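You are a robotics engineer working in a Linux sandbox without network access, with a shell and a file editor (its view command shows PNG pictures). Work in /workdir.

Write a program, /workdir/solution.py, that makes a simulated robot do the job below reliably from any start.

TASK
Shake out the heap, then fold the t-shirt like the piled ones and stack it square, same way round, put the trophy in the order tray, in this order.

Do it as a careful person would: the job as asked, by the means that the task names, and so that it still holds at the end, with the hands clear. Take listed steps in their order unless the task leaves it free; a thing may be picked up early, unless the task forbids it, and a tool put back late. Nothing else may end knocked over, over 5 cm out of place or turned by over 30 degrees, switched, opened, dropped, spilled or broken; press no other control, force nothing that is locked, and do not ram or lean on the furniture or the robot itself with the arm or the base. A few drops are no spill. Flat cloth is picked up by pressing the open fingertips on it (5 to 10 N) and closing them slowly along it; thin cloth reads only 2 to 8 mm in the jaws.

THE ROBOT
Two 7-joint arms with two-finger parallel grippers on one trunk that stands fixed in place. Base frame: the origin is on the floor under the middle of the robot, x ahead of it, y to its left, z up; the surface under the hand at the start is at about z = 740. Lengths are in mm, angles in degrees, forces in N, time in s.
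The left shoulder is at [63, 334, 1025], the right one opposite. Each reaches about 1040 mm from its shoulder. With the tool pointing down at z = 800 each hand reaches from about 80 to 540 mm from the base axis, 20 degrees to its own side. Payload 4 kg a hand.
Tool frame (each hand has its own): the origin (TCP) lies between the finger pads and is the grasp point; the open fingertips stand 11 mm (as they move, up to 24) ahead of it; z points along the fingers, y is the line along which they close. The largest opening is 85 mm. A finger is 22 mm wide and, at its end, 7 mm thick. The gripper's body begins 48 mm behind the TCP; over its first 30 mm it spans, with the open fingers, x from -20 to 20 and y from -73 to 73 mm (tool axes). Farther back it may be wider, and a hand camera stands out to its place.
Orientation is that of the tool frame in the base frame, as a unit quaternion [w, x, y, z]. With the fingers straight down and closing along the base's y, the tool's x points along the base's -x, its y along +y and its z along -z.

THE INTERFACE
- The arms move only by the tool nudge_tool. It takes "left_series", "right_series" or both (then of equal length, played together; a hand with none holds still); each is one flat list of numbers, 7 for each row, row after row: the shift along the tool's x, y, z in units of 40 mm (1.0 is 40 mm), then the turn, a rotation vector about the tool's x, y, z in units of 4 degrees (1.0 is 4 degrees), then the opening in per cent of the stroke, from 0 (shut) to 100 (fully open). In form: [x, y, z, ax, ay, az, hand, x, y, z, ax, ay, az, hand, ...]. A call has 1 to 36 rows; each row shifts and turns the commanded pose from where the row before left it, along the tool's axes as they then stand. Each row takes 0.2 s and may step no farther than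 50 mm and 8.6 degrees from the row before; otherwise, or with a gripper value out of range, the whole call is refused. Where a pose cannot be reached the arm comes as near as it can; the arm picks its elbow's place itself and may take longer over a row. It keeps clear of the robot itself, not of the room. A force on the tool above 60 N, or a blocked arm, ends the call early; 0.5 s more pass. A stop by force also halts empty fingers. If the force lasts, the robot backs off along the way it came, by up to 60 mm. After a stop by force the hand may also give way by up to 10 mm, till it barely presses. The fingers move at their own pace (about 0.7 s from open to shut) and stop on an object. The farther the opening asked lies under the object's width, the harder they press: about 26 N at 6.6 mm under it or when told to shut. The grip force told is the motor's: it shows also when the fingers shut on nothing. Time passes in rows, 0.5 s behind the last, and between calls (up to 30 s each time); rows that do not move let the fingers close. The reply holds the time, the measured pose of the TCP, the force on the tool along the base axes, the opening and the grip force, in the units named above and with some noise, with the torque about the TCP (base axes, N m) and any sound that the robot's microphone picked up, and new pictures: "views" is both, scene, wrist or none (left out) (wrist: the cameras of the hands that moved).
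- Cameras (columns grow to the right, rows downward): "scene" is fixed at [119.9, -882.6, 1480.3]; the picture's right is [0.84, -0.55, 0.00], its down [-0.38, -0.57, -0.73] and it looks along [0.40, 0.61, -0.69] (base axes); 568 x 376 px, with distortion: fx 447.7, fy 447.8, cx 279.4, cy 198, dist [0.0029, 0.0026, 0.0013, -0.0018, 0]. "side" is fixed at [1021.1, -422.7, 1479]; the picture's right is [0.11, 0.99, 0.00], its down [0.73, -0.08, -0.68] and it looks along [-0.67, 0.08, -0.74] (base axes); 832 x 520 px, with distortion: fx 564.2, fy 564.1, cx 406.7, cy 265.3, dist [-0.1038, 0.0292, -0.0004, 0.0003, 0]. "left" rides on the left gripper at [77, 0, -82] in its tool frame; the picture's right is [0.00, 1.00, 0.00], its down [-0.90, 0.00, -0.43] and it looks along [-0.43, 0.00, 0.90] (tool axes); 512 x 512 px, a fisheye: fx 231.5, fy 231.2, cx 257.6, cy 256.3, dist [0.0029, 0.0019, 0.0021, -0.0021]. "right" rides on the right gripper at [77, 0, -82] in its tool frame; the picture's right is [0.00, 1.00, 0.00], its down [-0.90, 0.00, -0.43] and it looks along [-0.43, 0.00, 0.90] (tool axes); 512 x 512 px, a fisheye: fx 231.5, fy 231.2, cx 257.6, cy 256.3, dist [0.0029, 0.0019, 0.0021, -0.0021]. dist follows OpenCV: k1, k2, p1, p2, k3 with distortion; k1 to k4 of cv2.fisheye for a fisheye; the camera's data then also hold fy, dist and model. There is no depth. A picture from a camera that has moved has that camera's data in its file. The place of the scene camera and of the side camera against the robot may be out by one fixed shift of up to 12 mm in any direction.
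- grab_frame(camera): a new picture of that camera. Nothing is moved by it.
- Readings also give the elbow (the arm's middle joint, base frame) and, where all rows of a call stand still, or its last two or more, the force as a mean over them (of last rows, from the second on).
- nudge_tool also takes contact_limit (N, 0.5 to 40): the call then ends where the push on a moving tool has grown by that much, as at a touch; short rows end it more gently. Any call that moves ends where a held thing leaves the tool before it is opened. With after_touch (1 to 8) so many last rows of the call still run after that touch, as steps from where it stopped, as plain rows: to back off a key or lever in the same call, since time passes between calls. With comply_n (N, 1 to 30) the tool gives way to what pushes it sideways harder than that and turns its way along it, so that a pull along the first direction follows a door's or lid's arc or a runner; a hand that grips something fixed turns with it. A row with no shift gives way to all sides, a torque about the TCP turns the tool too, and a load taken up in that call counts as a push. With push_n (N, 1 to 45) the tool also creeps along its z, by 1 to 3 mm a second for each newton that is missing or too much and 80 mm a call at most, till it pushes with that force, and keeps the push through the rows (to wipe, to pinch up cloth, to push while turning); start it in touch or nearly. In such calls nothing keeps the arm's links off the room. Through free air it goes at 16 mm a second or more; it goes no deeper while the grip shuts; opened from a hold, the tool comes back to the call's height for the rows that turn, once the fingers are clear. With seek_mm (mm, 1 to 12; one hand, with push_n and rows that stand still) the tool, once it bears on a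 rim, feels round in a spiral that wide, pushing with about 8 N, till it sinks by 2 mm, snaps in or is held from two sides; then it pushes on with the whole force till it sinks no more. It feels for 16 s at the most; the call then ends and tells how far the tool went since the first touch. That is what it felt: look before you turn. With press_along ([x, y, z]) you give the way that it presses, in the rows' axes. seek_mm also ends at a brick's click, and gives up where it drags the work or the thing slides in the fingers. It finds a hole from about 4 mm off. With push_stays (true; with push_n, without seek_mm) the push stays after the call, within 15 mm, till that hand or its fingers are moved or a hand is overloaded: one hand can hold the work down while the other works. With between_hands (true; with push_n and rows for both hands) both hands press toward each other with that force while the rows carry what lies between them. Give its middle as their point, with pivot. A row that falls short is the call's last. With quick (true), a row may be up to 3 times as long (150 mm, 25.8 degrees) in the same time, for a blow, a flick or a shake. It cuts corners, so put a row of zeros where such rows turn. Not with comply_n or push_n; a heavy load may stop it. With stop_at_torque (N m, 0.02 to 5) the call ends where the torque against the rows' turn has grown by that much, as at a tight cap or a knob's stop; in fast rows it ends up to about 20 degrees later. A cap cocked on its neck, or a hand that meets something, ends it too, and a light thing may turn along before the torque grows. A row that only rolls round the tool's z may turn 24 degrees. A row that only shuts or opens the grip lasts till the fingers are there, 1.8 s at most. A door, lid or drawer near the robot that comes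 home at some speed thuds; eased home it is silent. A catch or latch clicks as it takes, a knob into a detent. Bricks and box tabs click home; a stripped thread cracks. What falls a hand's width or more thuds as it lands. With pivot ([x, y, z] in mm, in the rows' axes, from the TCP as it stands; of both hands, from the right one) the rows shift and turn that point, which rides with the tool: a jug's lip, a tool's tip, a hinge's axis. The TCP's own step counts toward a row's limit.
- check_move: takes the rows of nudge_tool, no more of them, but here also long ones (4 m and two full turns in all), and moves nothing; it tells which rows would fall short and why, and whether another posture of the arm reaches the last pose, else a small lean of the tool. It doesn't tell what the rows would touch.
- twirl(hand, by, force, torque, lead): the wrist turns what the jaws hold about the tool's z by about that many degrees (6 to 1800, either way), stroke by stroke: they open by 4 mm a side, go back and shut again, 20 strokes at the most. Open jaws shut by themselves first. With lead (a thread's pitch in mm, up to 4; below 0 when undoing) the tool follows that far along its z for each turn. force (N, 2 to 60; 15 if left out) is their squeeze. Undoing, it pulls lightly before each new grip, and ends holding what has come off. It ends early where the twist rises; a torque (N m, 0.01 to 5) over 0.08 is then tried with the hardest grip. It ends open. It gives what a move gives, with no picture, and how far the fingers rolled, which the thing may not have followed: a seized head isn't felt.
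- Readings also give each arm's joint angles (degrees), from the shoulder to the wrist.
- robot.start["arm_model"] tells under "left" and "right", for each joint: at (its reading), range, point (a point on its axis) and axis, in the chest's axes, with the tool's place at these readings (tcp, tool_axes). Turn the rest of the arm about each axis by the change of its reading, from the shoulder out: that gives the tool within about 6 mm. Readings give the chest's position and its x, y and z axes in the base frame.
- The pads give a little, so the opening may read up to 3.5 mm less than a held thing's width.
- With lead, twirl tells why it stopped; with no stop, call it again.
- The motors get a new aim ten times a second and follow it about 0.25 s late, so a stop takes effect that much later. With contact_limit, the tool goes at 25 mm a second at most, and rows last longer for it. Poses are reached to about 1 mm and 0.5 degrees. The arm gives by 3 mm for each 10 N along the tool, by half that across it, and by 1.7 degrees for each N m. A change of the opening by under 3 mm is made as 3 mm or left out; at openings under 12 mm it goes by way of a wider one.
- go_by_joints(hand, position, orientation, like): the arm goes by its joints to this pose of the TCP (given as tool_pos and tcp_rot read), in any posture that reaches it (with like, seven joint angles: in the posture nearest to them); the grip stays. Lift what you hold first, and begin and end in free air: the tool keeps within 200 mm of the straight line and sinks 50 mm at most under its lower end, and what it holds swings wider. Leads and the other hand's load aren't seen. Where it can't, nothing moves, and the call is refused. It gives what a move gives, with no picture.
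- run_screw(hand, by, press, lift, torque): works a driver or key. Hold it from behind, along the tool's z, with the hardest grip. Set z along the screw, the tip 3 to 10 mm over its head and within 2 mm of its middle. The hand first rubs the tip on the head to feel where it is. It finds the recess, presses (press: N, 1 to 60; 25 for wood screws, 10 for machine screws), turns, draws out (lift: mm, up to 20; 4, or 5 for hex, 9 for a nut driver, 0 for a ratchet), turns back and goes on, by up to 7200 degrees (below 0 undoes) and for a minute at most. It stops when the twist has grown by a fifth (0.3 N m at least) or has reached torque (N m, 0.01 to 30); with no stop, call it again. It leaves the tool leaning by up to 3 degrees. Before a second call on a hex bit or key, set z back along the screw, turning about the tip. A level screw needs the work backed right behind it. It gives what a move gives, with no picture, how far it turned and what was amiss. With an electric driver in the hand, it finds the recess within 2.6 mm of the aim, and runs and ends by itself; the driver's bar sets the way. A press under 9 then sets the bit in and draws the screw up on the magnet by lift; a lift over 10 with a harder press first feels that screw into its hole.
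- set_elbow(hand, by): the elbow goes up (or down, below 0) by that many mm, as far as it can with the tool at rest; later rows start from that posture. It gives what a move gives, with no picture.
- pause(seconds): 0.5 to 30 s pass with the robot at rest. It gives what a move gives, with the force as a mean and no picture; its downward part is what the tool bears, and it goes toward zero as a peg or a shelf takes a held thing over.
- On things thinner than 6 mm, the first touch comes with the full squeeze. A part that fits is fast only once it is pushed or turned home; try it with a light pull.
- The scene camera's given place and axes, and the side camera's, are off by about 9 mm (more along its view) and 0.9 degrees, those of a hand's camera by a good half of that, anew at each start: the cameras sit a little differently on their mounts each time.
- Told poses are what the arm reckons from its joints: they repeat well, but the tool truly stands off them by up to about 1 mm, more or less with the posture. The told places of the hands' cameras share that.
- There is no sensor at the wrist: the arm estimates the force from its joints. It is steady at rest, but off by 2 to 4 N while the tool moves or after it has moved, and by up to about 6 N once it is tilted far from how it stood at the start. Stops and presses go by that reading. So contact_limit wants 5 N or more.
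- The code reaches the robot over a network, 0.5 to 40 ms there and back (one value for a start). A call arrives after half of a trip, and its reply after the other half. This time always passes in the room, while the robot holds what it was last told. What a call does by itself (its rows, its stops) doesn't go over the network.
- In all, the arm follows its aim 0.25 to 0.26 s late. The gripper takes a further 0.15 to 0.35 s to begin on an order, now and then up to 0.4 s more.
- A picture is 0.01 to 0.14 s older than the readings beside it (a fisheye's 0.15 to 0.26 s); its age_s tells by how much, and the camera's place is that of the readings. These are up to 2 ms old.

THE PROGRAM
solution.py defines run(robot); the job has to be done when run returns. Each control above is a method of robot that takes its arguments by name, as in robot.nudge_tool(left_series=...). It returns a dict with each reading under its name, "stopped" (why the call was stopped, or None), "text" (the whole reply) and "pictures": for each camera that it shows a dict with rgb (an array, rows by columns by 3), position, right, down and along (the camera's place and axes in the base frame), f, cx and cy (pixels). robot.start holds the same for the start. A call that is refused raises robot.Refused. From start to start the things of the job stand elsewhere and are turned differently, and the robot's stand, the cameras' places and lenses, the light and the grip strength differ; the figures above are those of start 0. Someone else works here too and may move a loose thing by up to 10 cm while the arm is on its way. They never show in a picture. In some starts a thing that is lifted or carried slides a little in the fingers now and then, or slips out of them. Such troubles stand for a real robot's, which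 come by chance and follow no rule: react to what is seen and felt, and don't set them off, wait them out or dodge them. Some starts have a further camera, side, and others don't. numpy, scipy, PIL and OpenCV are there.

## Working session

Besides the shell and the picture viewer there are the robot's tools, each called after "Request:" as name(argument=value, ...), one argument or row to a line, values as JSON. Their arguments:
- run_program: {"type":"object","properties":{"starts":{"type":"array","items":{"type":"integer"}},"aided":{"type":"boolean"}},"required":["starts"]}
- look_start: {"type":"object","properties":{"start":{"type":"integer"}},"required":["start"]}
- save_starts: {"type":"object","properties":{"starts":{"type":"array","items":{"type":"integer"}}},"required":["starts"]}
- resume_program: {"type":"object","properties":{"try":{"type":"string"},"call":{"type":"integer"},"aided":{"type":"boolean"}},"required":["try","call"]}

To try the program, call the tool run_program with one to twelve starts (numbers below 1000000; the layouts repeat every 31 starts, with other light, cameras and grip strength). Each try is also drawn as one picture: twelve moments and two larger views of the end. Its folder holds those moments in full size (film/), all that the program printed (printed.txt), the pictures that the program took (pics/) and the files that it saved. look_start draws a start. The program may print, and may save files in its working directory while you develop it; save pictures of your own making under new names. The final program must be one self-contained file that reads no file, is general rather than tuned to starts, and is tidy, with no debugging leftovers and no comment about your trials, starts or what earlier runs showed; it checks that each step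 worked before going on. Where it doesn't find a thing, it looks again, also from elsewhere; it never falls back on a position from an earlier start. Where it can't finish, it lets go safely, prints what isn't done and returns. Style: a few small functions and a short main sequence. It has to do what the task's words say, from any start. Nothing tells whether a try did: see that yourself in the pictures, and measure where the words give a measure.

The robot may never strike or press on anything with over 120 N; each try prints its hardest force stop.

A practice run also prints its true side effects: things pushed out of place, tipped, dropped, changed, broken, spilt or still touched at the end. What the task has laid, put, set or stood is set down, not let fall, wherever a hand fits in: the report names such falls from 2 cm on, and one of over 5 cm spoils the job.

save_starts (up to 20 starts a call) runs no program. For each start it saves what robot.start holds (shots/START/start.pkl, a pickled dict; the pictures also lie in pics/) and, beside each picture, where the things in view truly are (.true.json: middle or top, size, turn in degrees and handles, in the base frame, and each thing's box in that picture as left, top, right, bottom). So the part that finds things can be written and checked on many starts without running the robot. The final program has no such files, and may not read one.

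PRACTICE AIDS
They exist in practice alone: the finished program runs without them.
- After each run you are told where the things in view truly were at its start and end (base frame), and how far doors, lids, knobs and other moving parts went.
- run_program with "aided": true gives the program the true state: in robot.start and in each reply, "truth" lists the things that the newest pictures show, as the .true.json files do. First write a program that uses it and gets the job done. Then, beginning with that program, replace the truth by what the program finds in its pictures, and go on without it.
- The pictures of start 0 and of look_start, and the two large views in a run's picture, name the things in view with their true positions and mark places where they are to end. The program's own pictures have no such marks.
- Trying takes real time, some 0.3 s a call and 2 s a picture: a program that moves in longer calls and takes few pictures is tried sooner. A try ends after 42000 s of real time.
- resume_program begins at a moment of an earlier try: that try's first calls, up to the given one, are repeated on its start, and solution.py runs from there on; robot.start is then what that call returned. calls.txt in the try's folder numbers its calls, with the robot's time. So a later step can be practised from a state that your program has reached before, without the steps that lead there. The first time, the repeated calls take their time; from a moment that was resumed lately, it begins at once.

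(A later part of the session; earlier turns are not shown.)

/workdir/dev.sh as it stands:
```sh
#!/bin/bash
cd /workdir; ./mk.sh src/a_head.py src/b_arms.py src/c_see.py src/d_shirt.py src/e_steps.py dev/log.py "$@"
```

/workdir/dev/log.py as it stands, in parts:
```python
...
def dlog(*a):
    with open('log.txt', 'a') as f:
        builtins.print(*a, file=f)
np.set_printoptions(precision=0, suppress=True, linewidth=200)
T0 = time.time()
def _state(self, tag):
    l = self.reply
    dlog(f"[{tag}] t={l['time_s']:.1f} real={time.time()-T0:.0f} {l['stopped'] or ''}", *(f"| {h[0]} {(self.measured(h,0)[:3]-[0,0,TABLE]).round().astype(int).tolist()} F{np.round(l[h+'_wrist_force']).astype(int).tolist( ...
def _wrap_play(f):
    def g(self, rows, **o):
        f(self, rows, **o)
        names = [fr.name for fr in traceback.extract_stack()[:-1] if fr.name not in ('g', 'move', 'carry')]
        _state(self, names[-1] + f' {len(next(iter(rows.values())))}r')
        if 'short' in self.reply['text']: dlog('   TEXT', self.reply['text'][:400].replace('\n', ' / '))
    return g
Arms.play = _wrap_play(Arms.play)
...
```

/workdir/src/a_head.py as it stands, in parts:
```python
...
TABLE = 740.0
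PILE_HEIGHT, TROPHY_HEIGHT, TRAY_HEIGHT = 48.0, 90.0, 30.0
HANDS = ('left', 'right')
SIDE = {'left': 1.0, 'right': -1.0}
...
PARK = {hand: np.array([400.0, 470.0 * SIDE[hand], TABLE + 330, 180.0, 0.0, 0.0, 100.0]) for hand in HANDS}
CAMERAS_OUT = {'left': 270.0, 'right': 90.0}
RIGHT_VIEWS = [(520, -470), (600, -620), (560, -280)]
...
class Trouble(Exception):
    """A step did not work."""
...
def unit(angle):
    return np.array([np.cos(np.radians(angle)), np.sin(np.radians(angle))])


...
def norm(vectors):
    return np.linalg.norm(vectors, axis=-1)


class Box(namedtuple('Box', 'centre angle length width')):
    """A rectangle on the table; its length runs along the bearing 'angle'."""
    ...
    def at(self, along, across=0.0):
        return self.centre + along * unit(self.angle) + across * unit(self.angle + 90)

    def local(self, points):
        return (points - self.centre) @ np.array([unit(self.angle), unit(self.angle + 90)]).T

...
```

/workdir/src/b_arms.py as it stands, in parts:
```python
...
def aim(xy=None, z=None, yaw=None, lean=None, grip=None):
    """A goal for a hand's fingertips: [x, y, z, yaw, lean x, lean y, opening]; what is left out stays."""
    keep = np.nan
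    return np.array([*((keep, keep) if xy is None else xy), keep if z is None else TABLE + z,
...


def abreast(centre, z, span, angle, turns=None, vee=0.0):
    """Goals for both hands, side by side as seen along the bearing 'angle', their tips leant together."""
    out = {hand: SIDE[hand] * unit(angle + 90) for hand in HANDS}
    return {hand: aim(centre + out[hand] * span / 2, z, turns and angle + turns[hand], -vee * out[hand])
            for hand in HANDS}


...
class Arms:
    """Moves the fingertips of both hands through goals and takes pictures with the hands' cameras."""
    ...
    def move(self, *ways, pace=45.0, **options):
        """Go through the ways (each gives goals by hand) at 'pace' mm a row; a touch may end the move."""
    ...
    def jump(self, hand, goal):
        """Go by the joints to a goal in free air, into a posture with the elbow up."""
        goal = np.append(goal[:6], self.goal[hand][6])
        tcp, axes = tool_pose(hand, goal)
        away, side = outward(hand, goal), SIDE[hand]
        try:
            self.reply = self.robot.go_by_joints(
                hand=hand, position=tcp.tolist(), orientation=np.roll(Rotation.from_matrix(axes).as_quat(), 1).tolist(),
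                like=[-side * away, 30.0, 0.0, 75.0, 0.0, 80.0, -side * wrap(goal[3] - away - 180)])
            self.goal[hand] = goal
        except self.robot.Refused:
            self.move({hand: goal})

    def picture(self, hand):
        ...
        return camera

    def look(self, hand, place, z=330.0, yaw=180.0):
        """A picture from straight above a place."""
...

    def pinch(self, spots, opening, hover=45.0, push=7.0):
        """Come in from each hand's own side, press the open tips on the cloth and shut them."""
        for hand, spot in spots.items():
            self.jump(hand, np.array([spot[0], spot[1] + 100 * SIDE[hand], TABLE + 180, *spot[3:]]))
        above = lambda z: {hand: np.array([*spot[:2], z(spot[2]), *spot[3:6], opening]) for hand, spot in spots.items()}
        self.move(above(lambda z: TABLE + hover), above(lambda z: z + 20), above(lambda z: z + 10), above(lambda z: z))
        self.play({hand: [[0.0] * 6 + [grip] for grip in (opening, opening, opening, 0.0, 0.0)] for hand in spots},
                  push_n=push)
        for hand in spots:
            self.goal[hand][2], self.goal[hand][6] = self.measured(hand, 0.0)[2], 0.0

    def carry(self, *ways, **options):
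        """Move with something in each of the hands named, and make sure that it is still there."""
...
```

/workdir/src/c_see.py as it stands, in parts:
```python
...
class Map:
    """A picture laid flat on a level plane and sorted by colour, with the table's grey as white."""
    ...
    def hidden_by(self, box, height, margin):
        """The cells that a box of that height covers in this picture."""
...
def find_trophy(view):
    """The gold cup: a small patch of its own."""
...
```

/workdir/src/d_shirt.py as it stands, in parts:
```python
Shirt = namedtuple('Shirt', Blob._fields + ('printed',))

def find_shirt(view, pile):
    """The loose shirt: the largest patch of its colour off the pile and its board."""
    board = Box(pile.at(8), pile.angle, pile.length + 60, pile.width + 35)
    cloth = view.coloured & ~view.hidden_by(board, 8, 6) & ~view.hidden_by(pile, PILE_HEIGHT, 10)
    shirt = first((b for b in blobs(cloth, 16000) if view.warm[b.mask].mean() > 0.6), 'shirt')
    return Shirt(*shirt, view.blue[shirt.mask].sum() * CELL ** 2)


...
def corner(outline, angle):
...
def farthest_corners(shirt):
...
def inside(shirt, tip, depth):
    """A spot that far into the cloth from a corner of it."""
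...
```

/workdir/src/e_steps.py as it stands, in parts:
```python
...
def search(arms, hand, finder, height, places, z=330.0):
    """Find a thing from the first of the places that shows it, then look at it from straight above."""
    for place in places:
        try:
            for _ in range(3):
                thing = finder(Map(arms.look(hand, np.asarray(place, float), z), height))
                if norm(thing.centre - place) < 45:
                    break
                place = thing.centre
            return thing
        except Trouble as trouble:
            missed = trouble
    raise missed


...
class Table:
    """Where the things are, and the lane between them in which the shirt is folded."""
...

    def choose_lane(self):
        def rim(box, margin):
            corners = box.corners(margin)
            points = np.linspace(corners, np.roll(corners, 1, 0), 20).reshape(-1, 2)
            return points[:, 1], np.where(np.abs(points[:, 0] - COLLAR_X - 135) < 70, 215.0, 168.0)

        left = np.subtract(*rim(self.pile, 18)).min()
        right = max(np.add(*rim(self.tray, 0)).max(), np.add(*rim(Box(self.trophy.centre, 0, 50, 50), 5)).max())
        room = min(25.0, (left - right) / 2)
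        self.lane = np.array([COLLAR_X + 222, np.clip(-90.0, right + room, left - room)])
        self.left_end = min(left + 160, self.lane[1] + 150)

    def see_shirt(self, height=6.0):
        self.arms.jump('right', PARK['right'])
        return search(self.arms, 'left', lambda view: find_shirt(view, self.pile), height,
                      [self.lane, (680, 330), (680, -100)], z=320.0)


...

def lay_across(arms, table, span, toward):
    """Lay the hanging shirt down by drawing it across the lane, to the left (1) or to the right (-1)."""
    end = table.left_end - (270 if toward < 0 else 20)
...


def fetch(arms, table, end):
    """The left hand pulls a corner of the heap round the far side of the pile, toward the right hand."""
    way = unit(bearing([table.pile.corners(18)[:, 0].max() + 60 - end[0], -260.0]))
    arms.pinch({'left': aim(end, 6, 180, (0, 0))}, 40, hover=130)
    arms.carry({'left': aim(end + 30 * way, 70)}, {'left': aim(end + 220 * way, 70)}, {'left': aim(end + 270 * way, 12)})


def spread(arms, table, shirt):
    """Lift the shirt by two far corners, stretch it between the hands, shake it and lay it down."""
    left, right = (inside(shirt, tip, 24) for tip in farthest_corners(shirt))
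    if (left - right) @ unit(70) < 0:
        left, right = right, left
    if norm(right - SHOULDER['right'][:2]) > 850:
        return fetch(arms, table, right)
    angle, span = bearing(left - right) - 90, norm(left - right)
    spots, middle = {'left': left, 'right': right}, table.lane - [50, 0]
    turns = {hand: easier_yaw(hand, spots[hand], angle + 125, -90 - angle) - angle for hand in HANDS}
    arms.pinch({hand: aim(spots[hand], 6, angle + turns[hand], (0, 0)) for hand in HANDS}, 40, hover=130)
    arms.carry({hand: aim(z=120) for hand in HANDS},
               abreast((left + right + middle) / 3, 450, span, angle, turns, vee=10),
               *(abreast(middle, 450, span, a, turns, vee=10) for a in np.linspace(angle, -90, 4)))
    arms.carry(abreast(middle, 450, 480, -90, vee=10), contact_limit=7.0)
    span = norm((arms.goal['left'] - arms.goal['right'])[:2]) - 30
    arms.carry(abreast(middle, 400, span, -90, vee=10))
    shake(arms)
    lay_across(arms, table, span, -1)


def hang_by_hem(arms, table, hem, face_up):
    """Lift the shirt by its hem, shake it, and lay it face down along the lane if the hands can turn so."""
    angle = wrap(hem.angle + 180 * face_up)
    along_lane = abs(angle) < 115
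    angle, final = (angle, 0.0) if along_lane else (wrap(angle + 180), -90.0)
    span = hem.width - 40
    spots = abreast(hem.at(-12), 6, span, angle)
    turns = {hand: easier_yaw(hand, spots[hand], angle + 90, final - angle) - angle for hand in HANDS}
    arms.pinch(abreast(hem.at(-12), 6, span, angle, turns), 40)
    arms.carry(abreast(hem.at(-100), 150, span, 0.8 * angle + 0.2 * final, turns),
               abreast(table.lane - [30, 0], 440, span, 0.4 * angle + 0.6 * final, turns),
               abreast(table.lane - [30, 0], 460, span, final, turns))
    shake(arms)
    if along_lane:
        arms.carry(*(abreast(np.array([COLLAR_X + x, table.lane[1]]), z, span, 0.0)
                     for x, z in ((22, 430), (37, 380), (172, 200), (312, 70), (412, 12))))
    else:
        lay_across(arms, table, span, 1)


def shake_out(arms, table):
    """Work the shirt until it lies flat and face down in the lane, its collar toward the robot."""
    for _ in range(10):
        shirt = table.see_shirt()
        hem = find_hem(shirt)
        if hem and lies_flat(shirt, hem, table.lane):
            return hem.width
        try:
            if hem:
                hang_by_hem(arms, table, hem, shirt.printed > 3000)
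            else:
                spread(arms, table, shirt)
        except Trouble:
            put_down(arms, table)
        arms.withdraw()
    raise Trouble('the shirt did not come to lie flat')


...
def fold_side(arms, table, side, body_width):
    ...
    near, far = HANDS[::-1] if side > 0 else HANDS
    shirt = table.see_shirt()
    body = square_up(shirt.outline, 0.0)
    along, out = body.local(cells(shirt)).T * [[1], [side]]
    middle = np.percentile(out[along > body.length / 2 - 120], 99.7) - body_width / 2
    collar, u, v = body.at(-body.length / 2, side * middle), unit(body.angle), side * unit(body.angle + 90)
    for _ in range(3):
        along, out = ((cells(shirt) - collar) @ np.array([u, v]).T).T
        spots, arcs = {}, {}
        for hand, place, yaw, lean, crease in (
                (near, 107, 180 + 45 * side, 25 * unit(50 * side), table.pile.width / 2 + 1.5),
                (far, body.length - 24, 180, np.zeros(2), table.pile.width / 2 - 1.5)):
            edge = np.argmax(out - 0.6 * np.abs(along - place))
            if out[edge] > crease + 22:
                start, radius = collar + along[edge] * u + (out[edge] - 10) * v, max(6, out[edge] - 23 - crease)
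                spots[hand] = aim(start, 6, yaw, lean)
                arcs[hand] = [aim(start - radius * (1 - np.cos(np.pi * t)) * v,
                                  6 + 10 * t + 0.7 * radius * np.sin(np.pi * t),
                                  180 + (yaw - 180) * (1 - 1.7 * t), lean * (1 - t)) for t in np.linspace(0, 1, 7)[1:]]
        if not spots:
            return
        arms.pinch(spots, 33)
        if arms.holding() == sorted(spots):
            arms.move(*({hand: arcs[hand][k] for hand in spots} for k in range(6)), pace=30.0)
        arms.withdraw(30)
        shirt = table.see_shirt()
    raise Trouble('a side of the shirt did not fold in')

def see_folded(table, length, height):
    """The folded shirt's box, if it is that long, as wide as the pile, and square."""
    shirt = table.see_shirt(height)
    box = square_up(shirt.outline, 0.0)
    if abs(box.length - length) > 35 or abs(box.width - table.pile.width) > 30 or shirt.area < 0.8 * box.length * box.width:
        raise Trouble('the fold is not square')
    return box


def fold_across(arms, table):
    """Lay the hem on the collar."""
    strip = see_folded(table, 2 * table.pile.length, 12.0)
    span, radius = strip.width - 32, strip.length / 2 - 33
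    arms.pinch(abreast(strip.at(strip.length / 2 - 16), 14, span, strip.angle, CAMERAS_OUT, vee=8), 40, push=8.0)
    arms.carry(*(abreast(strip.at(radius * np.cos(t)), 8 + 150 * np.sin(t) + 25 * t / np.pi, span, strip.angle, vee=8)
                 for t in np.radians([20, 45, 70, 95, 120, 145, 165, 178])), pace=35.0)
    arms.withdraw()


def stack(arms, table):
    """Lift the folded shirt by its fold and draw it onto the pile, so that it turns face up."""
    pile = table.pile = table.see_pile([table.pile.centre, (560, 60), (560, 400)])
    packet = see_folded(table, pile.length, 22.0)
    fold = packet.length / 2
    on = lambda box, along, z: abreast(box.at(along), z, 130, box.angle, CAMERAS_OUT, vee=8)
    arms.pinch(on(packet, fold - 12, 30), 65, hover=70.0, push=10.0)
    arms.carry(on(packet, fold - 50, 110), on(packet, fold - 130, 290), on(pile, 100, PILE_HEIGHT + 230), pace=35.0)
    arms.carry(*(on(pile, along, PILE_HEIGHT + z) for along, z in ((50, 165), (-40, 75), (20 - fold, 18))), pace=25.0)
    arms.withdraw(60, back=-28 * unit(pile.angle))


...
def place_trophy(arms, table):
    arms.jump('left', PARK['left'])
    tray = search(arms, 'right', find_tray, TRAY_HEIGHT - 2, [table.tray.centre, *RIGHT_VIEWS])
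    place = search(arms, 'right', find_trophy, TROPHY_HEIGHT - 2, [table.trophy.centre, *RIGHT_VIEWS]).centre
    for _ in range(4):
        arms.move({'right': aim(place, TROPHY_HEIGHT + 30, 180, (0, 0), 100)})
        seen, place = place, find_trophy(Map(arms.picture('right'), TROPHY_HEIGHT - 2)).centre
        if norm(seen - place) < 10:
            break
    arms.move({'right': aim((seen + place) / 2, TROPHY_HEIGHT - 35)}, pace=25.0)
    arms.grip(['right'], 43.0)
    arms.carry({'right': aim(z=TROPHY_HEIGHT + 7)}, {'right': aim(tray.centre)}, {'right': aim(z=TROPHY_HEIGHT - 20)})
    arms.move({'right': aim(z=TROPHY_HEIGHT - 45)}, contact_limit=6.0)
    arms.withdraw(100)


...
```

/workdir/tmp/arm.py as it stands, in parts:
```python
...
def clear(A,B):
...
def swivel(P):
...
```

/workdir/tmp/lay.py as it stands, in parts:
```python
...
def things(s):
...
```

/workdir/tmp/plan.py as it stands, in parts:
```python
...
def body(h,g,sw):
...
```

```bash
cd /workdir; python3 - <<'E'
def sub(f,*pairs):
    s=open(f).read()
    for a,b in zip(pairs[::2],pairs[1::2]):
        assert a in s,(f,a); s=s.replace(a,b,1)
    open(f,'w').write(s)
sub('src/b_arms.py',
'''    """Goals for both hands, side by side as seen along the bearing 'angle', their tips leant together."""
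    out = {hand: SIDE[hand] * unit(angle + 90) for hand in HANDS}
    return {hand: aim(centre + out[hand] * span / 2, z, turns and angle + turns[hand], -vee * out[hand])
            for hand in HANDS}
''','''    """Goals for both hands, side by side as seen along the bearing 'angle', the wrists leant apart by 'vee'."""
    return {hand: aim(centre + SIDE[hand] * unit(angle + 90) * span / 2, z, turns and angle + turns[hand],
                      (0, -SIDE[hand] * vee)) for hand in HANDS}
''',
"like=[-side * away, 30.0, 0.0, 75.0, 0.0, 80.0,","like=[-side * away - 12, 50.0, -25.0, 70.0, 25.0, 70.0,",
"into a posture with the elbow up.","into a posture with the elbow up and a little out.",
'''        above = lambda z: {hand: np.array([*spot[:2], z(spot[2]), *spot[3:6], opening]) for hand, spot in spots.items()}
        self.move(above(lambda z: TABLE + hover), above(lambda z: z + 20), above(lambda z: z + 10), above(lambda z: z))
''','''        self.move(*({hand: np.array([*spot[:2], spot[2] + rise + 11 * np.sin(np.radians(norm(spot[4:6]))), *spot[3:6],
                                     opening]) for hand, spot in spots.items()} for rise in (hover, 20, 10, 0)))
''',"hover=45.0","hover=35.0")
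sub('src/d_shirt.py',
'''def find_shirt(view, pile):
    """The loose shirt: the largest patch of its colour off the pile and its board."""
    board = Box(pile.at(8), pile.angle, pile.length + 60, pile.width + 35)
    cloth = view.coloured & ~view.hidden_by(board, 8, 6) & ~view.hidden_by(pile, PILE_HEIGHT, 10)
''','''def find_shirt(view, others):
    """The loose shirt: the largest patch of its colour that none of the other things (box, height) covers."""
    cloth = view.coloured & ~np.any([view.hidden_by(box, height, 5) for box, height in others], 0)
''')
sub('src/e_steps.py',
'''    def choose_lane(self):
        def rim(box, margin):
            corners = box.corners(margin)
''','''    def things(self):
        """The pile's board, the pile, the tray and the trophy, each as a box with its height."""
        board = Box(self.pile.at(8), self.pile.angle, self.pile.length + 62, self.pile.width + 36)
        return [(board, 8.0), (self.pile, PILE_HEIGHT + 10), (self.tray, TRAY_HEIGHT),
                (Box(self.trophy.centre, 0.0, 56.0, 56.0), TROPHY_HEIGHT)]

    def choose_lane(self):
        def rim(box, _):
            corners = box.corners()
''',
'''        left = np.subtract(*rim(self.pile, 18)).min()
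        right = max(np.add(*rim(self.tray, 0)).max(), np.add(*rim(Box(self.trophy.centre, 0, 50, 50), 5)).max())
''','''        left = np.subtract(*rim(*self.things()[0])).min()
        right = max(np.add(*rim(*thing)).max() for thing in self.things()[2:])
''',
'''        self.arms.jump('right', PARK['right'])
        return search(self.arms, 'left', lambda view: find_shirt(view, self.pile), height,
''','''        return search(self.arms, None, lambda view: find_shirt(view, self.things()), height,
''',
'''    """Find a thing from the first of the places that shows it, then look at it from straight above."""
''','''    """Find a thing from the first of the places that shows it, then look at it from straight above.

    With no hand named, the nearer one looks while the other keeps out of the way.
    """
''',
'''                thing = finder(Map(arms.look(hand, np.asarray(place, float), z), height))
''','''                nearer, other = HANDS if place[1] > 0 else HANDS[::-1]
                if not hand:
                    arms.jump(other, PARK[other])
                thing = finder(Map(arms.look(hand or nearer, np.asarray(place, float), z), height))
''',
'''def lay_across(arms, table, span, toward):
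    """Lay the hanging shirt down by drawing it across the lane, to the left (1) or to the right (-1)."""
    end = table.left_end - (270 if toward < 0 else 20)
    arms.carry(*(abreast(np.array([table.lane[0] - 20, end - toward * rest]), z, span, -90, vee=10)
                 for rest, z in ((320, 410), (320, 310), (300, 260), (190, 130), (80, 45), (0, 14))))
''','''def lay_across(arms, table, span, path):
    """Lay the hanging shirt down across the lane; the path gives y, from the lane's left edge, and z."""
    arms.carry(*(abreast(np.array([table.lane[0] - 15, table.left_end + y]), z, span, -90, vee=10) for y, z in path))
''',
'''def spread(arms, table, shirt):
    """Lift the shirt by two far corners, stretch it between the hands, shake it and lay it down."""
    left, right = (inside(shirt, tip, 24) for tip in farthest_corners(shirt))
''','''def spread(arms, table, shirt, tips):
    """Lift the shirt by two of its tips, stretch it between the hands, shake it and lay it down."""
    left, right = (inside(shirt, tip, 24) for tip in tips)
''',
'''    arms.carry(abreast(middle, 450, 480, -90, vee=10), contact_limit=7.0)
    span = norm((arms.goal['left'] - arms.goal['right'])[:2]) - 30
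''','''    arms.carry(abreast(middle, 450, max(span, 400), -90, vee=10), contact_limit=6.0)
    span = norm((arms.goal['left'] - arms.goal['right'])[:2]) - (30 if arms.reply['stopped'] else 5)
''',
"    lay_across(arms, table, span, -1)\n","    lay_across(arms, table, span, ((130, 400), (105, 345), (-20, 235), (-105, 130), (-195, 45), (-270, 14)))\n",
"        lay_across(arms, table, span, 1)\n","        lay_across(arms, table, span, ((-280, 450), (-280, 300), (-210, 130), (-100, 45), (-20, 14)))\n    return along_lane\n",
'''    arms.carry(abreast(hem.at(-100), 150, span, 0.8 * angle + 0.2 * final, turns),
               abreast(table.lane - [30, 0], 440, span, 0.4 * angle + 0.6 * final, turns),
''','''    arms.carry(abreast(hem.at(-50), 130, span, 0.75 * angle + 0.25 * final, turns, vee=15),
               abreast(table.lane - [30, 0], 440, span, 0.3 * angle + 0.7 * final, turns, vee=10),
''',
'''    for _ in range(10):
        shirt = table.see_shirt()''','''    hung = False
    for _ in range(6):
        shirt = table.see_shirt()''',
'''            if hem:
                hang_by_hem(arms, table, hem, shirt.printed > 3000)
            else:
                spread(arms, table, shirt)
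        except Trouble:
''','''            if not hem:
                hung = spread(arms, table, shirt, farthest_corners(shirt))
            elif hung and shirt.printed < 500 and hem.local(shirt.outline)[:, 0].min() > -415:
                hung = spread(arms, table, shirt, [corner(shirt.outline, hem.angle + way) for way in (100, -100)])
            else:
                hung = hang_by_hem(arms, table, hem, shirt.printed > 3000)
        except Trouble:
            hung = False
''',
'''        spots, arcs = {}, {}
        for hand, place, yaw, lean, crease in (
                (near, 107, 180 + 45 * side, 25 * unit(50 * side), table.pile.width / 2 + 1.5),
                (far, body.length - 24, 180, np.zeros(2), table.pile.width / 2 - 1.5)):
            edge = np.argmax(out - 0.6 * np.abs(along - place))
            if out[edge] > crease + 22:
                start, radius = collar + along[edge] * u + (out[edge] - 10) * v, max(6, out[edge] - 23 - crease)
                spots[hand] = aim(start, 6, yaw, lean)
                arcs[hand] = [aim(start - radius * (1 - np.cos(np.pi * t)) * v,
                                  6 + 10 * t + 0.7 * radius * np.sin(np.pi * t),
                                  180 + (yaw - 180) * (1 - 1.7 * t), lean * (1 - t)) for t in np.linspace(0, 1, 7)[1:]]
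''','''        spots, arcs = {}, {}
        for hand, place, inset, slack in ((near, 107, 8, 10), (far, body.length - 24, 10, 11)):
            edge = np.argmax(out - 0.6 * np.abs(along - place))
            if out[edge] > table.pile.width / 2 + 22:
                start = collar + along[edge] * u + (out[edge] - inset) * v
                radius = max(6, out[edge] - inset - slack - table.pile.width / 2)
                lean = side * np.clip(8 + 0.07 * side * start[1], 22, 42)
                spots[hand] = aim(start, 6, 180 + 90 * side, (0, lean)) if hand == near else aim(start, 6, 180, (0, 0))
                arcs[hand] = [aim(start - radius * (1 - np.cos(np.pi * t)) * v,
                                  10 + 10 * t * (1 if hand == near else 0.6) + 0.7 * radius * np.sin(np.pi * t))
                              for t in np.linspace(0, 1, 7)[1:]]
''',
'''    if abs(box.length - length) > 35 or abs''','''    if abs(box.length - length) > 40 or abs''',
'''    span, radius = strip.width - 32, strip.length / 2 - 33
    arms.pinch(abreast(strip.at(strip.length / 2 - 16), 14, span, strip.angle, CAMERAS_OUT, vee=8), 40, push=8.0)
    arms.carry(*(abreast(strip.at(radius * np.cos(t)), 8 + 150 * np.sin(t) + 25 * t / np.pi, span, strip.angle, vee=8)
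                 for t in np.radians([20, 45, 70, 95, 120, 145, 165, 178])), pace=35.0)
''','''    hem, crease = strip.length / 2 - 16, max(table.pile.length + 14 - strip.length / 2, 8)
    on = lambda along, z: abreast(strip.at(along), z, strip.width - 32, strip.angle, CAMERAS_OUT, vee=8)
    arms.pinch(on(hem, 12), 40, push=8.0)
    arms.carry(*(on(crease + (hem - crease) * np.cos(t), 8 + 150 * np.sin(t) + 25 * t / np.pi)
                 for t in np.radians([20, 45, 70, 95, 120, 145, 165, 178])), pace=35.0)
''',
"arms.pinch(on(packet, fold - 12, 30), 65, hover=70.0, push=10.0)","arms.pinch(on(packet, fold - 12, 28), 65, push=10.0)",
"40, hover=130)\n    arms.carry({'left'","40, hover=125.0)\n    arms.carry({'left'",
"40, hover=130)","40, hover=125.0)",
)
sub('src/b_arms.py','''        goal = np.append(goal[:6], self.goal[hand][6])
''','''        goal = np.append(goal[:6], self.goal[hand][6])
        if np.allclose(goal, self.goal[hand]):
            return
''')
sub('dev/log.py',"T0 = time.time()","T0 = time.time()\nimport sys; sys.path.insert(0, '/workdir/tmp')\nimport arm as _arm",
'''for h in HANDS))
def _wrap_play''','''for h in HANDS), (lambda A, B: f'| c{_arm.clear(A, B)[0]:.0f} sw{_arm.swivel(A):.0f},{-_arm.swivel(B):.0f}')(*(_arm.fk(h, l[h+'_joint angles']) for h in HANDS)))
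def _wrap_play''',
"dlog('   TEXT', self.reply['text'][:400].replace('\\n', ' / '))","dlog('   TEXT', [x for x in self.reply['text'].split('\\n') if 'short' in x or 'reach' in x])",
"if 'short' in self.reply['text']:","if 'short' in self.reply['text'] or 'reach' in self.reply['text']:")
E
cat > dev/dry.py <<'E'

def run(robot):
    """Dry run of the motions over an empty lane."""
    arms = Arms(robot); table = Table(arms)
    L = lambda n: pickle.load(open(f'/workdir/runs/{n}.pkl', 'rb'))['pics']['left']
    def fake(n):
        far = [(Box(np.array([479., 208]), 29, 280, 230), 48)]
        s = find_shirt(Map(L(n), 6), far); d = int(round((table.lane[1] + 200) / 2))
        m = np.roll(s.mask, d, 1)
        return Shirt(m, s.outline + [0, 2 * d], s.centre + [0, 2 * d], s.area, 0)
    seq = iter(['008_start31/e', '011_start31/f3', '011_start31/f3', '011_start31/g3', '011_start31/g3', '013_start31/h1'])
    real = Table.see_shirt
    def see(self, height=6.0):
        arms.jump('left', PARK['left']); arms.look('right', table.lane, 320.)
        return fake(next(seq))
    Table.see_shirt = see
    Arms.holding = lambda self: [h for h in HANDS if self.goal[h][6] == 0]
    def attempt(f, *a):
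        try: f(*a)
        except Trouble as e:
            dlog('DRY FAIL', e)
            for h in HANDS:
                try: arms.move({h: aim(arms.goal[h][:2] + [0, 120 * SIDE[h]], arms.goal[h][2] - TABLE + 20, grip=100)}, {h: aim(z=200)})
                except Trouble: pass
    for up in (False, True):
        attempt(hang_by_hem, arms, table, Box(np.array([515., table.left_end - 5]), 92., 0., 320.), up); attempt(arms.withdraw)
        arms.jump('left', PARK['left']); arms.look('right', table.lane, 320.)
    attempt(hang_by_hem, arms, table, Box(np.array([750., table.lane[1]]), 0., 0., 320.), True); attempt(arms.withdraw)
    for side in (-1, 1): attempt(fold_side, arms, table, side, 322.)
    attempt(fold_across, arms, table)
    attempt(stack, arms, table)
    attempt(place_trophy, arms, table)
    arms.look('right', table.tray.centre, 250.)
    dlog('END')
E
./dev.sh dev/dry.py
```

```text
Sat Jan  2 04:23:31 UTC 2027
```

Request:
run_program(
  starts=[94,74,46,61],
  aided=true,
)

```text
start 94: the program ran to its end; ended at 402 s after 150 calls; force stops 1, the hardest at 60 N; side effects: none; picture: runs/017_start94/film.png
truly, at the start (base frame, mm): printed yellow t-shirt middle [679.0, 358.0, 772.0], its own corners (two of the hem, then the upper outer ends) [[689.0, 280.0, 741.0], [675.0, 351.0, 741.0], [773.0, 415.0, 741.0], [606.0, 298.0, 741.0]], the middle of its top edge [695.0, 444.0, 745.0], 20% lying open; trophy middle [411.0, -558.0, 785.0], turned 170.0 degrees; order tray top [572.0, -599.0, 744.0], turned -90.0 degrees; folded yellow t-shirt middle [446.0, 103.0, 777.0], turned -76.0 degrees; folded yellow t-shirt middle [459.0, 105.0, 756.0], turned -78.0 degrees; shirt board middle [453.0, 102.0, 743.0],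 turned -77.0 degrees
truly, at the end (base frame, mm): printed yellow t-shirt middle [679.0, 358.0, 772.0], its own corners (two of the hem, then the upper outer ends) [[689.0, 280.0, 741.0], [675.0, 351.0, 741.0], [773.0, 415.0, 741.0], [606.0, 298.0, 741.0]], the middle of its top edge [695.0, 444.0, 745.0], 20% lying open; trophy middle [411.0, -629.0, 785.0], turned 168.0 degrees; order tray top [572.0, -599.0, 744.0], turned -90.0 degrees; order tray middle [572.0, -599.0, 755.0], turned -90.0 degrees

start 74: the program ran to its end; ended at 393 s after 150 calls; force stops 0; side effects: none; picture: runs/017_start74/film.png
truly, at the start (base frame, mm): printed yellow t-shirt middle [724.0, 499.0, 772.0], its own corners (two of the hem, then the upper outer ends) [[730.0, 420.0, 741.0], [720.0, 492.0, 741.0], [821.0, 551.0, 741.0], [648.0, 442.0, 741.0]], the middle of its top edge [744.0, 583.0, 745.0], 21% lying open; trophy middle [366.0, -395.0, 785.0], turned -36.0 degrees; order tray top [562.0, -366.0, 744.0], turned -87.0 degrees; folded yellow t-shirt middle [494.0, 280.0, 777.0], turned -86.0 degrees; folded yellow t-shirt middle [507.0, 275.0, 756.0], turned -88.0 degrees; shirt board middle [501.0, 277.0, 743.0], turned -87.0 degrees; order tray middle [562.0, -366.0, 755.0], turned -87.0 degrees
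truly, at the end (base frame, mm): printed yellow t-shirt middle [724.0, 499.0, 772.0], its own corners (two of the hem, then the upper outer ends) [[730.0, 420.0, 741.0], [720.0, 492.0, 741.0], [821.0, 551.0, 741.0], [648.0, 442.0, 741.0]], the middle of its top edge [744.0, 583.0, 745.0], 21% lying open; trophy middle [333.0, -517.0, 762.0], turned -35.0 degrees; order tray top [562.0, -366.0, 744.0], turned -87.0 degrees; order tray middle [562.0, -366.0, 755.0], turned -87.0 degrees; folded yellow t-shirt middle [494.0, 280.0, 777.0], turned -86.0 degrees; folded yellow t-shirt middle [507.0, 275.0, 756.0], turned -88.0 degrees; shirt board middle [501.0, 277.0, 743.0], turned -87.0 degrees

start 46: the program ran to its end; ended at 393 s after 150 calls; force stops 0; side effects: none; picture: runs/017_start46/film.png
truly, at the start (base frame, mm): printed yellow t-shirt middle [738.0, 430.0, 772.0], its own corners (two of the hem, then the upper outer ends) [[734.0, 351.0, 741.0], [734.0, 424.0, 741.0], [841.0, 469.0, 741.0], [656.0, 383.0, 741.0]], the middle of its top edge [769.0, 511.0, 745.0], 21% lying open; trophy middle [427.0, -486.0, 785.0], turned -155.0 degrees; order tray top [605.0, -408.0, 744.0], turned -79.0 degrees; order tray middle [605.0, -408.0, 755.0], turned -79.0 degrees; folded yellow t-shirt middle [519.0, 175.0, 777.0], turned -91.0 degrees; folded yellow t-shirt middle [530.0, 165.0, 756.0], turned -93.0 degrees; shirt board middle [526.0, 172.0, 743.0], turned -92.0 degrees
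truly, at the end (base frame, mm): printed yellow t-shirt middle [738.0, 430.0, 772.0], its own corners (two of the hem, then the upper outer ends) [[734.0, 351.0, 741.0], [734.0, 424.0, 741.0], [841.0, 469.0, 741.0], [656.0, 383.0, 741.0]], the middle of its top edge [769.0, 511.0, 745.0], 21% lying open; trophy middle [457.0, -601.0, 762.0], turned -145.0 degrees; order tray top [605.0, -408.0, 744.0], turned -79.0 degrees; order tray middle [605.0, -408.0, 755.0], turned -79.0 degrees

start 61: the program ran to its end; ended at 401 s after 150 calls; force stops 0; side effects: none; picture: runs/017_start61/film.png
truly, at the start (base frame, mm): printed yellow t-shirt middle [568.0, 416.0, 772.0], its own corners (two of the hem, then the upper outer ends) [[573.0, 337.0, 741.0], [564.0, 409.0, 741.0], [666.0, 467.0, 741.0], [492.0, 360.0, 741.0]], the middle of its top edge [589.0, 500.0, 745.0], 21% lying open; trophy middle [307.0, -450.0, 785.0], turned -153.0 degrees; order tray top [566.0, -497.0, 744.0], turned -116.0 degrees; folded yellow t-shirt middle [403.0, 168.0, 777.0], turned -95.0 degrees; folded yellow t-shirt middle [412.0, 154.0, 756.0], turned -98.0 degrees; shirt board middle [409.0, 164.0, 743.0], turned -97.0 degrees; order tray middle [566.0, -497.0, 755.0], turned -116.0 degrees
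truly, at the end (base frame, mm): printed yellow t-shirt middle [568.0, 416.0, 772.0], its own corners (two of the hem, then the upper outer ends) [[573.0, 337.0, 741.0], [564.0, 409.0, 741.0], [666.0, 467.0, 741.0], [492.0, 360.0, 741.0]], the middle of its top edge [589.0, 500.0, 745.0], 21% lying open; trophy middle [334.0, -550.0, 762.0], turned -143.0 degrees; order tray top [566.0, -497.0, 744.0], turned -116.0 degrees; order tray middle [566.0, -497.0, 755.0], turned -116.0 degrees
```

```bash
cd /workdir; sed -n '/^lane/,$p' runs/017_start94/log.txt | grep -v '^<p\|find_shirt\|grip 1r\|find_pile' | sed 's/ real=[0-9]*//' | cut -c1-200; for s in 74 46 61; do echo $s; grep -E 'TEXT|FAIL|^lane' runs/017_start$s/log.txt | cut -c1-250; grep -o '| c[0-9]*' runs/017_start$s/log.txt | sort -k2.2n | head -3 | tr '\n' ' '; done
```

```text
lane [ 530. -268.] left_end -118 shift {'left': array([ 5.,  7., -0.]), 'right': array([ 8.,  3., -0.])}
== hang_by_hem False
[pinch 7r] t=109.8  | l [376,-139,5] F[2,-2,-1] w34.6 J[43,55,-24,79,25,52,-76] | r [656,-130,6] F[0,2,0] w33.5 J[12,60,-15,62,15,59,-25] | c178 sw20,14
[pinch 5r] t=112.0  | l [377,-141,1] F[1,-2,6] w0.0 J[43,55,-24,79,25,51,-76] | r [658,-130,1] F[0,1,8] w0.0 J[12,60,-14,62,15,58,-25] | c179 sw20,14
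[hang_by_hem 17r] t=116.0  | l [500,-127,456] F[1,-1,-1] w0.0 J[33,39,-51,31,38,98,32] | r [500,-407,456] F[0,0,0] w0.0 J[-11,18,-1,52,0,106,-80] | c285 sw42,1
[shake 5r] t=117.7  | l [500,-128,459] F[1,-1,-1] w0.0 J[33,38,-50,30,37,98,33] | r [500,-408,460] F[1,1,0] w0.0 J[-13,19,-4,51,1,107,-81] | c286 sw42,3
[hang_by_hem 19r] t=122.8  | l [722,-127,15] F[1,-2,-1] w0.0 J[26,77,-44,31,48,64,41] | r [719,-410,13] F[-2,2,-1] w0.0 J[-8,64,-2,50,2,66,-84] | c287 sw44,3
[withdraw 6r] t=127.3  | l [720,-38,180] F[2,0,0] w85.3 J[20,64,-45,30,42,80,50] | r [720,-498,180] F[-1,2,-1] w85.3 J[-15,59,-1,29,1,91,-76] | c463 sw43,3
== hang_by_hem True
[pinch 7r] t=145.9  | l [655,-130,6] F[-1,-1,-1] w33.5 J[39,72,5,33,-5,67,-38] | r [375,-139,6] F[0,1,0] w33.8 J[20,37,-16,121,22,25,-51] | c182 sw-2,10
[pinch 5r] t=148.2  | l [657,-129,3] F[0,4,7] w0.0 J[39,72,5,32,-5,67,-38] | r [375,-139,1] F[-2,-1,7] w0.0 J[20,38,-15,121,23,24,-51] | c184 sw-2,10
[hang_by_hem 16r] t=152.3  | l [501,-129,455] F[1,-3,0] w0.0 J[51,33,16,34,-11,93,-132] | r [500,-410,455] F[-1,2,-1] w0.0 J[-41,31,-72,50,34,113,78] | c287 sw-10,47
[shake 5r] t=153.9  | l [500,-128,459] F[0,-2,0] w0.0 J[51,34,16,31,-11,95,-132] | r [499,-407,461] F[-1,1,-3] w0.0 J[-41,30,-72,50,33,113,78] | c285 sw-10,47
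[hang_by_hem 19r] t=159.6  | l [720,-130,13] F[0,0,-2] w0.0 J[38,73,13,32,-14,59,-120] | r [722,-409,13] F[-1,2,-1] w0.0 J[-20,70,-42,49,41,73,79] | c284 sw-10,40
[withdraw 6r] t=163.4  | l [721,-38,180] F[0,-2,-1] w85.3 J[32,60,14,30,-13,78,-115] | r [720,-498,180] F[-2,1,-2] w85.3 J[-23,63,-44,27,39,95,94] | c463 sw-10,42
== hang_by_hem True
[pinch 7r] t=194.5  | l [738,-129,9] F[-1,0,4] w33.8 J[33,73,-2,33,3,54,-125] | r [738,-407,5] F[-1,0,1] w34.6 J[-4,67,9,43,-9,70,100] | c282 sw5,-7
[pinch 5r] t=196.8  | l [739,-129,5] F[-2,0,5] w0.0 J[33,74,-2,32,2,54,-125] | r [739,-407,0] F[0,1,7] w0.0 J[-4,67,9,44,-9,68,100] | c283 sw4,-6
[hang_by_hem 18r] t=201.2  | l [640,-268,456] F[-1,-1,-3] w0.0 J[40,43,-18,32,17,58,-51] | r [361,-268,456] F[0,0,0] w0.0 J[12,1,1,74,0,106,-11] | c202 sw17,0
[shake 5r] t=202.7  | l [640,-266,460] F[1,-2,1] w0.0 J[41,43,-17,32,16,58,-51] | r [360,-268,460] F[-1,2,-1] w0.0 J[12,0,1,74,0,106,-12] | c203 sw16,0
[lay_across 18r] t=207.6  | l [655,-138,13] F[0,1,0] w0.0 J[30,74,-20,31,11,68,-38] | r [372,-139,14] F[0,1,0] w0.0 J[24,33,2,126,-32,20,8] | c275 sw21,-0
[withdraw 6r] t=212.2  | l [655,-49,181] F[1,0,-1] w85.3 J[23,59,-23,32,12,84,-34] | r [375,-227,180] F[0,1,-1] w85.3 J[22,10,16,118,-16,52,3] | c336 sw22,-3
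== fold_side -1 322.0
[jump 19r] t=224.9 stopped in row 19 (left hand): the force on the tool passed its limit at 60 N (the readings are from after the stop); the commanded pose is now the measured one | l [416,-286,189] F
   TEXT ['left hand out of reach, approached as far as the arm can: row 18 (row 18: the arm would meet the other arm; short by 14.0 mm and 2.0 degrees)']
!! fold_side Trouble('stopped in row 19 (left hand): the force on the tool passed its limit at 60 N (the readings are from after the stop); the commanded pose is now the measured one')
DRY FAIL stopped in row 19 (left hand): the force on the tool passed its limit at 60 N (the readings are from after the stop); the commanded pose is now the measured one
[attempt 4r] t=226.2  | l [417,-164,202] F[0,-2,-1] w85.3 J[1,44,-60,99,20,24,23] | r [458,-290,321] F[0,1,-1] w85.3 J[-21,15,-36,85,10,82,-16] | c193 sw41,12
[attempt 7r] t=228.1  | l [417,-164,201] F[0,-2,-2] w85.3 J[1,45,-60,99,20,24,23] | r [452,-388,200] F[-1,0,0] w85.3 J[-32,20,-31,101,12,62,-4] | c242 sw41,13
== fold_side 1 322.0
[pinch 7r] t=247.9  | l [737,-126,8] F[0,-1,2] w28.4 J[35,74,3,31,-3,57,-33] | r [423,-72,10] F[2,3,-2] w28.1 J[-2,45,-32,118,4,14,66] | c233 sw-1,23
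[pinch 5r] t=250.0  | l [739,-124,5] F[-1,2,6] w0.0 J[35,74,3,30,-3,56,-33] | r [424,-69,5] F[-2,1,8] w0.0 J[-1,46,-31,117,5,14,66] | c231 sw-1,23
[fold_side 12r] t=253.0  | l [732,-220,11] F[-2,-3,1] w0.0 J[40,75,3,32,-4,44,-38] | r [418,-257,18] F[0,2,-1] w0.0 J[-35,44,-38,122,10,23,86] | c285 sw-1,27
[withdraw 6r] t=255.8  | l [732,-129,180] F[-2,-3,-1] w85.3 J[35,60,3,33,-3,63,-33] | r [419,-345,180] F[-1,-1,-1] w85.3 J[-59,29,-52,108,0,58,99] | c380 sw-1,26
[pinch 7r] t=280.5  | l [736,-126,8] F[0,-1,1] w28.1 J[35,73,3,33,-4,55,-32] | r [422,-72,10] F[0,2,0] w28.1 J[-2,45,-32,117,5,15,66] | c231 sw-1,23
[pinch 5r] t=282.6  | l [739,-126,5] F[-1,1,6] w0.0 J[35,74,3,31,-4,56,-33] | r [423,-68,5] F[-1,0,8] w0.0 J[-1,46,-31,117,5,14,65] | c231 sw-1,23
[fold_side 12r] t=285.6  | l [732,-220,12] F[1,-2,2] w0.0 J[40,75,3,32,-4,44,-38] | r [418,-255,17] F[0,1,-1] w0.0 J[-35,45,-39,122,11,23,85] | c285 sw-1,27
[withdraw 6r] t=288.5  | l [733,-128,179] F[0,1,-1] w85.3 J[35,60,3,32,-4,64,-32] | r [418,-346,179] F[0,2,-2] w85.3 J[-59,28,-53,108,1,58,98] | c382 sw-1,26
== fold_across
[pinch 7r] t=314.9  | l [744,-196,13] F[0,-1,0] w33.8 J[34,75,-2,31,-9,47,-120] | r [745,-354,13] F[0,0,0] w33.8 J[-7,68,-3,40,-5,72,-82] | c171 sw4,5
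[pinch 5r] t=317.0  | l [747,-201,7] F[-2,0,5] w0.0 J[34,77,-2,28,-9,48,-120] | r [745,-353,2] F[-1,3,3] w0.0 J[-7,69,-3,41,-5,71,-82] | c164 sw4,5
[fold_across 20r] t=321.6  | l [341,-200,34] F[0,-1,1] w0.0 J[60,49,1,81,-7,44,-146] | r [342,-357,35] F[0,1,0] w0.0 J[-20,27,-7,134,-12,22,-64] | c163 sw0,4
[withdraw 6r] t=324.8  | l [341,-108,180] F[0,-1,0] w85.0 J[56,29,2,88,-6,56,-141] | r [342,-447,181] F[1,1,0] w85.3 J[-30,10,1,117,-8,57,-54] | c345 sw-0,0
== stack
[pinch 7r] t=353.1  | l [527,-215,28] F[2,-2,0] w55.1 J[41,67,-19,42,13,66,-139] | r [518,-345,28] F[0,2,1] w55.1 J[-23,43,-23,102,12,39,-97] | c135 sw19,16
[pinch 5r] t=355.4  | l [527,-218,12] F[1,-1,-1] w0.0 J[42,69,-19,42,13,65,-139] | r [519,-343,11] F[0,0,0] w0.0 J[-22,45,-22,102,12,37,-98] | c132 sw19,16
[stack 23r] t=361.2  | l [527,191,278] F[2,-1,0] w0.0 J[0,25,-17,78,-1,76,-120] | r [558,67,279] F[0,0,0] w0.0 J[25,48,-33,40,19,91,-122] | c135 sw9,29
[stack 14r] t=365.3  | l [339,146,66] F[0,-1,-1] w0.0 J[14,24,-16,129,0,25,-133] | r [371,16,66] F[0,1,0] w0.0 J[23,38,-31,106,22,37,-140] | c139 sw8,20
[withdraw 6r] t=368.7  | l [338,234,180] F[-1,-3,1] w85.3 J[-4,5,-15,123,-9,50,-110] | r [371,-74,179] F[0,0,-2] w85.3 J[2,21,-41,108,10,51,-122] | c316 sw2,16
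== place_trophy
    find_tray [ 572. -600.] 0.0 160x120 {'centre': [572.0, -599.0, 755.0], 'yaw': -90.0}
    find_trophy [ 412. -558.] 1356.0 1.00 {'centre': [411.0, -558.0, 785.0], 'yaw': 170.0}
[place_trophy 6r] t=391.1  | l [400,470,330] F[2,-1,-1] w85.3 J[-54,10,-38,88,6,83,16] | r [411,-558,119] F[0,0,0] w85.3 J[-64,35,-47,104,31,55,4] | c665 sw9,27
    find_trophy [ 417. -559.] 1584.0 0.58 {'centre': [411.0, -558.0, 785.0], 'yaw': 170.0}
[place_trophy 3r] t=393.4  | l [400,470,330] F[2,0,-2] w85.3 J[-54,10,-38,88,6,83,16] | r [414,-558,54] F[0,1,0] w85.3 J[-61,41,-42,108,38,46,-2] | c666 sw9,28
!! place_trophy Trouble('a hand was empty')
DRY FAIL a hand was empty
[attempt 7r] t=397.5  | l [400,590,201] F[1,-1,0] w85.3 J[-60,24,-31,96,14,64,24] | r [415,-559,55] F[0,0,0] w42.5 J[-61,41,-42,108,38,46,-2] | c665 sw15,27
[attempt 6r] t=399.4  | l [400,590,201] F[0,-1,-1] w85.3 J[-60,24,-31,96,14,64,24] | r [415,-679,201] F[0,3,-1] w85.3 J[-73,38,-50,82,29,73,21] | c664 sw15,32
END
74
lane [530. -73.] left_end 77 shift {'left': array([ 8., -4.,  0.]), 'right': array([5., 3., 0.])}
   TEXT ['left hand out of reach, approached as far as the arm can: row 13 (row 13: the arm would meet the other arm; short by 21.0 mm and 3.0 degrees)']
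DRY FAIL an arm fell short
DRY FAIL a hand was empty
| c131 | c132 | c136 46
lane [ 530. -159.] left_end -9 shift {'left': array([-5., -1.,  0.]), 'right': array([2., 4., 0.])}
   TEXT ['left hand out of reach, approached as far as the arm can: row 16 (row 16: the arm would meet the other arm; short by 43.0 mm and 6.0 degrees)']
DRY FAIL an arm fell short
DRY FAIL a hand was empty
| c112 | c131 | c135 61
lane [ 530. -190.] left_end -40 shift {'left': array([1., 6., 0.]), 'right': array([-1.,  1., -0.])}
   TEXT ['left hand out of reach, approached as far as the arm can: row 17 (row 17: the arm would meet the other arm; short by 34.0 mm and 4.0 degrees)']
DRY FAIL an arm fell short
DRY FAIL a hand was empty
| c112 | c132 | c135 
```

```bash
cd /workdir; cat > tmp/sub.py <<'E'
def sub(f,*pairs):
    f='/workdir/'+f; s=open(f).read()
    for a,b in zip(pairs[::2],pairs[1::2]):
        assert a in s,(f,a); s=s.replace(a,b,1)
    open(f,'w').write(s)
E
cd tmp; python3 - <<'E'
from sub import sub
sub('src/b_arms.py','''            self.goal[hand] = goal
        except self.robot.Refused:
            self.move({hand: goal})
''','''        except self.robot.Refused as refusal:
            raise Trouble(f'the {hand} arm found no way') from refusal
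        self.goal[hand] = goal

    def park(self):
        for hand in sorted(HANDS, key=lambda hand: -SIDE[hand] * self.goal[hand][1]):
            self.jump(hand, PARK[hand])
''','''        for hand, spot in spots.items():
            self.jump(hand, np''','''        self.park()
        for hand, spot in spots.items():
            self.jump(hand, np''')
sub('src/e_steps.py','''    place = search(arms, 'right', find_trophy, TROPHY_HEIGHT - 2, [table.trophy.centre, *RIGHT_VIEWS]).centre
    for _ in range(4):
        arms.move({'right': aim(place, TROPHY_HEIGHT + 30, 180, (0, 0), 100)})
        seen, place = place, find_trophy(Map(arms.picture('right'), TROPHY_HEIGHT - 2)).centre
        if norm(seen - place) < 10:
            break
    arms.move({'right': aim((seen + place) / 2, TROPHY_HEIGHT - 35)}, pace=25.0)
''','''    for _ in range(4):
        table.trophy = search(arms, 'right', find_trophy, TROPHY_HEIGHT - 2, [table.trophy.centre, *RIGHT_VIEWS])
        arms.move({'right': aim(table.trophy.centre, TROPHY_HEIGHT + 20, 180, (0, 0), 100)})
        if norm(find_trophy(Map(arms.picture('right'), TROPHY_HEIGHT - 2)).centre - table.trophy.centre) < 13:
            break
        arms.move({'right': aim(z=200)})
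    arms.move({'right': aim(z=TROPHY_HEIGHT - 35)}, contact_limit=8.0)
''',"    arms.jump('left', PARK['left'])\n    tray","    arms.park()\n    tray")
E
cd ..; ./dev.sh
```

```text
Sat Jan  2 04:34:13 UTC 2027
```

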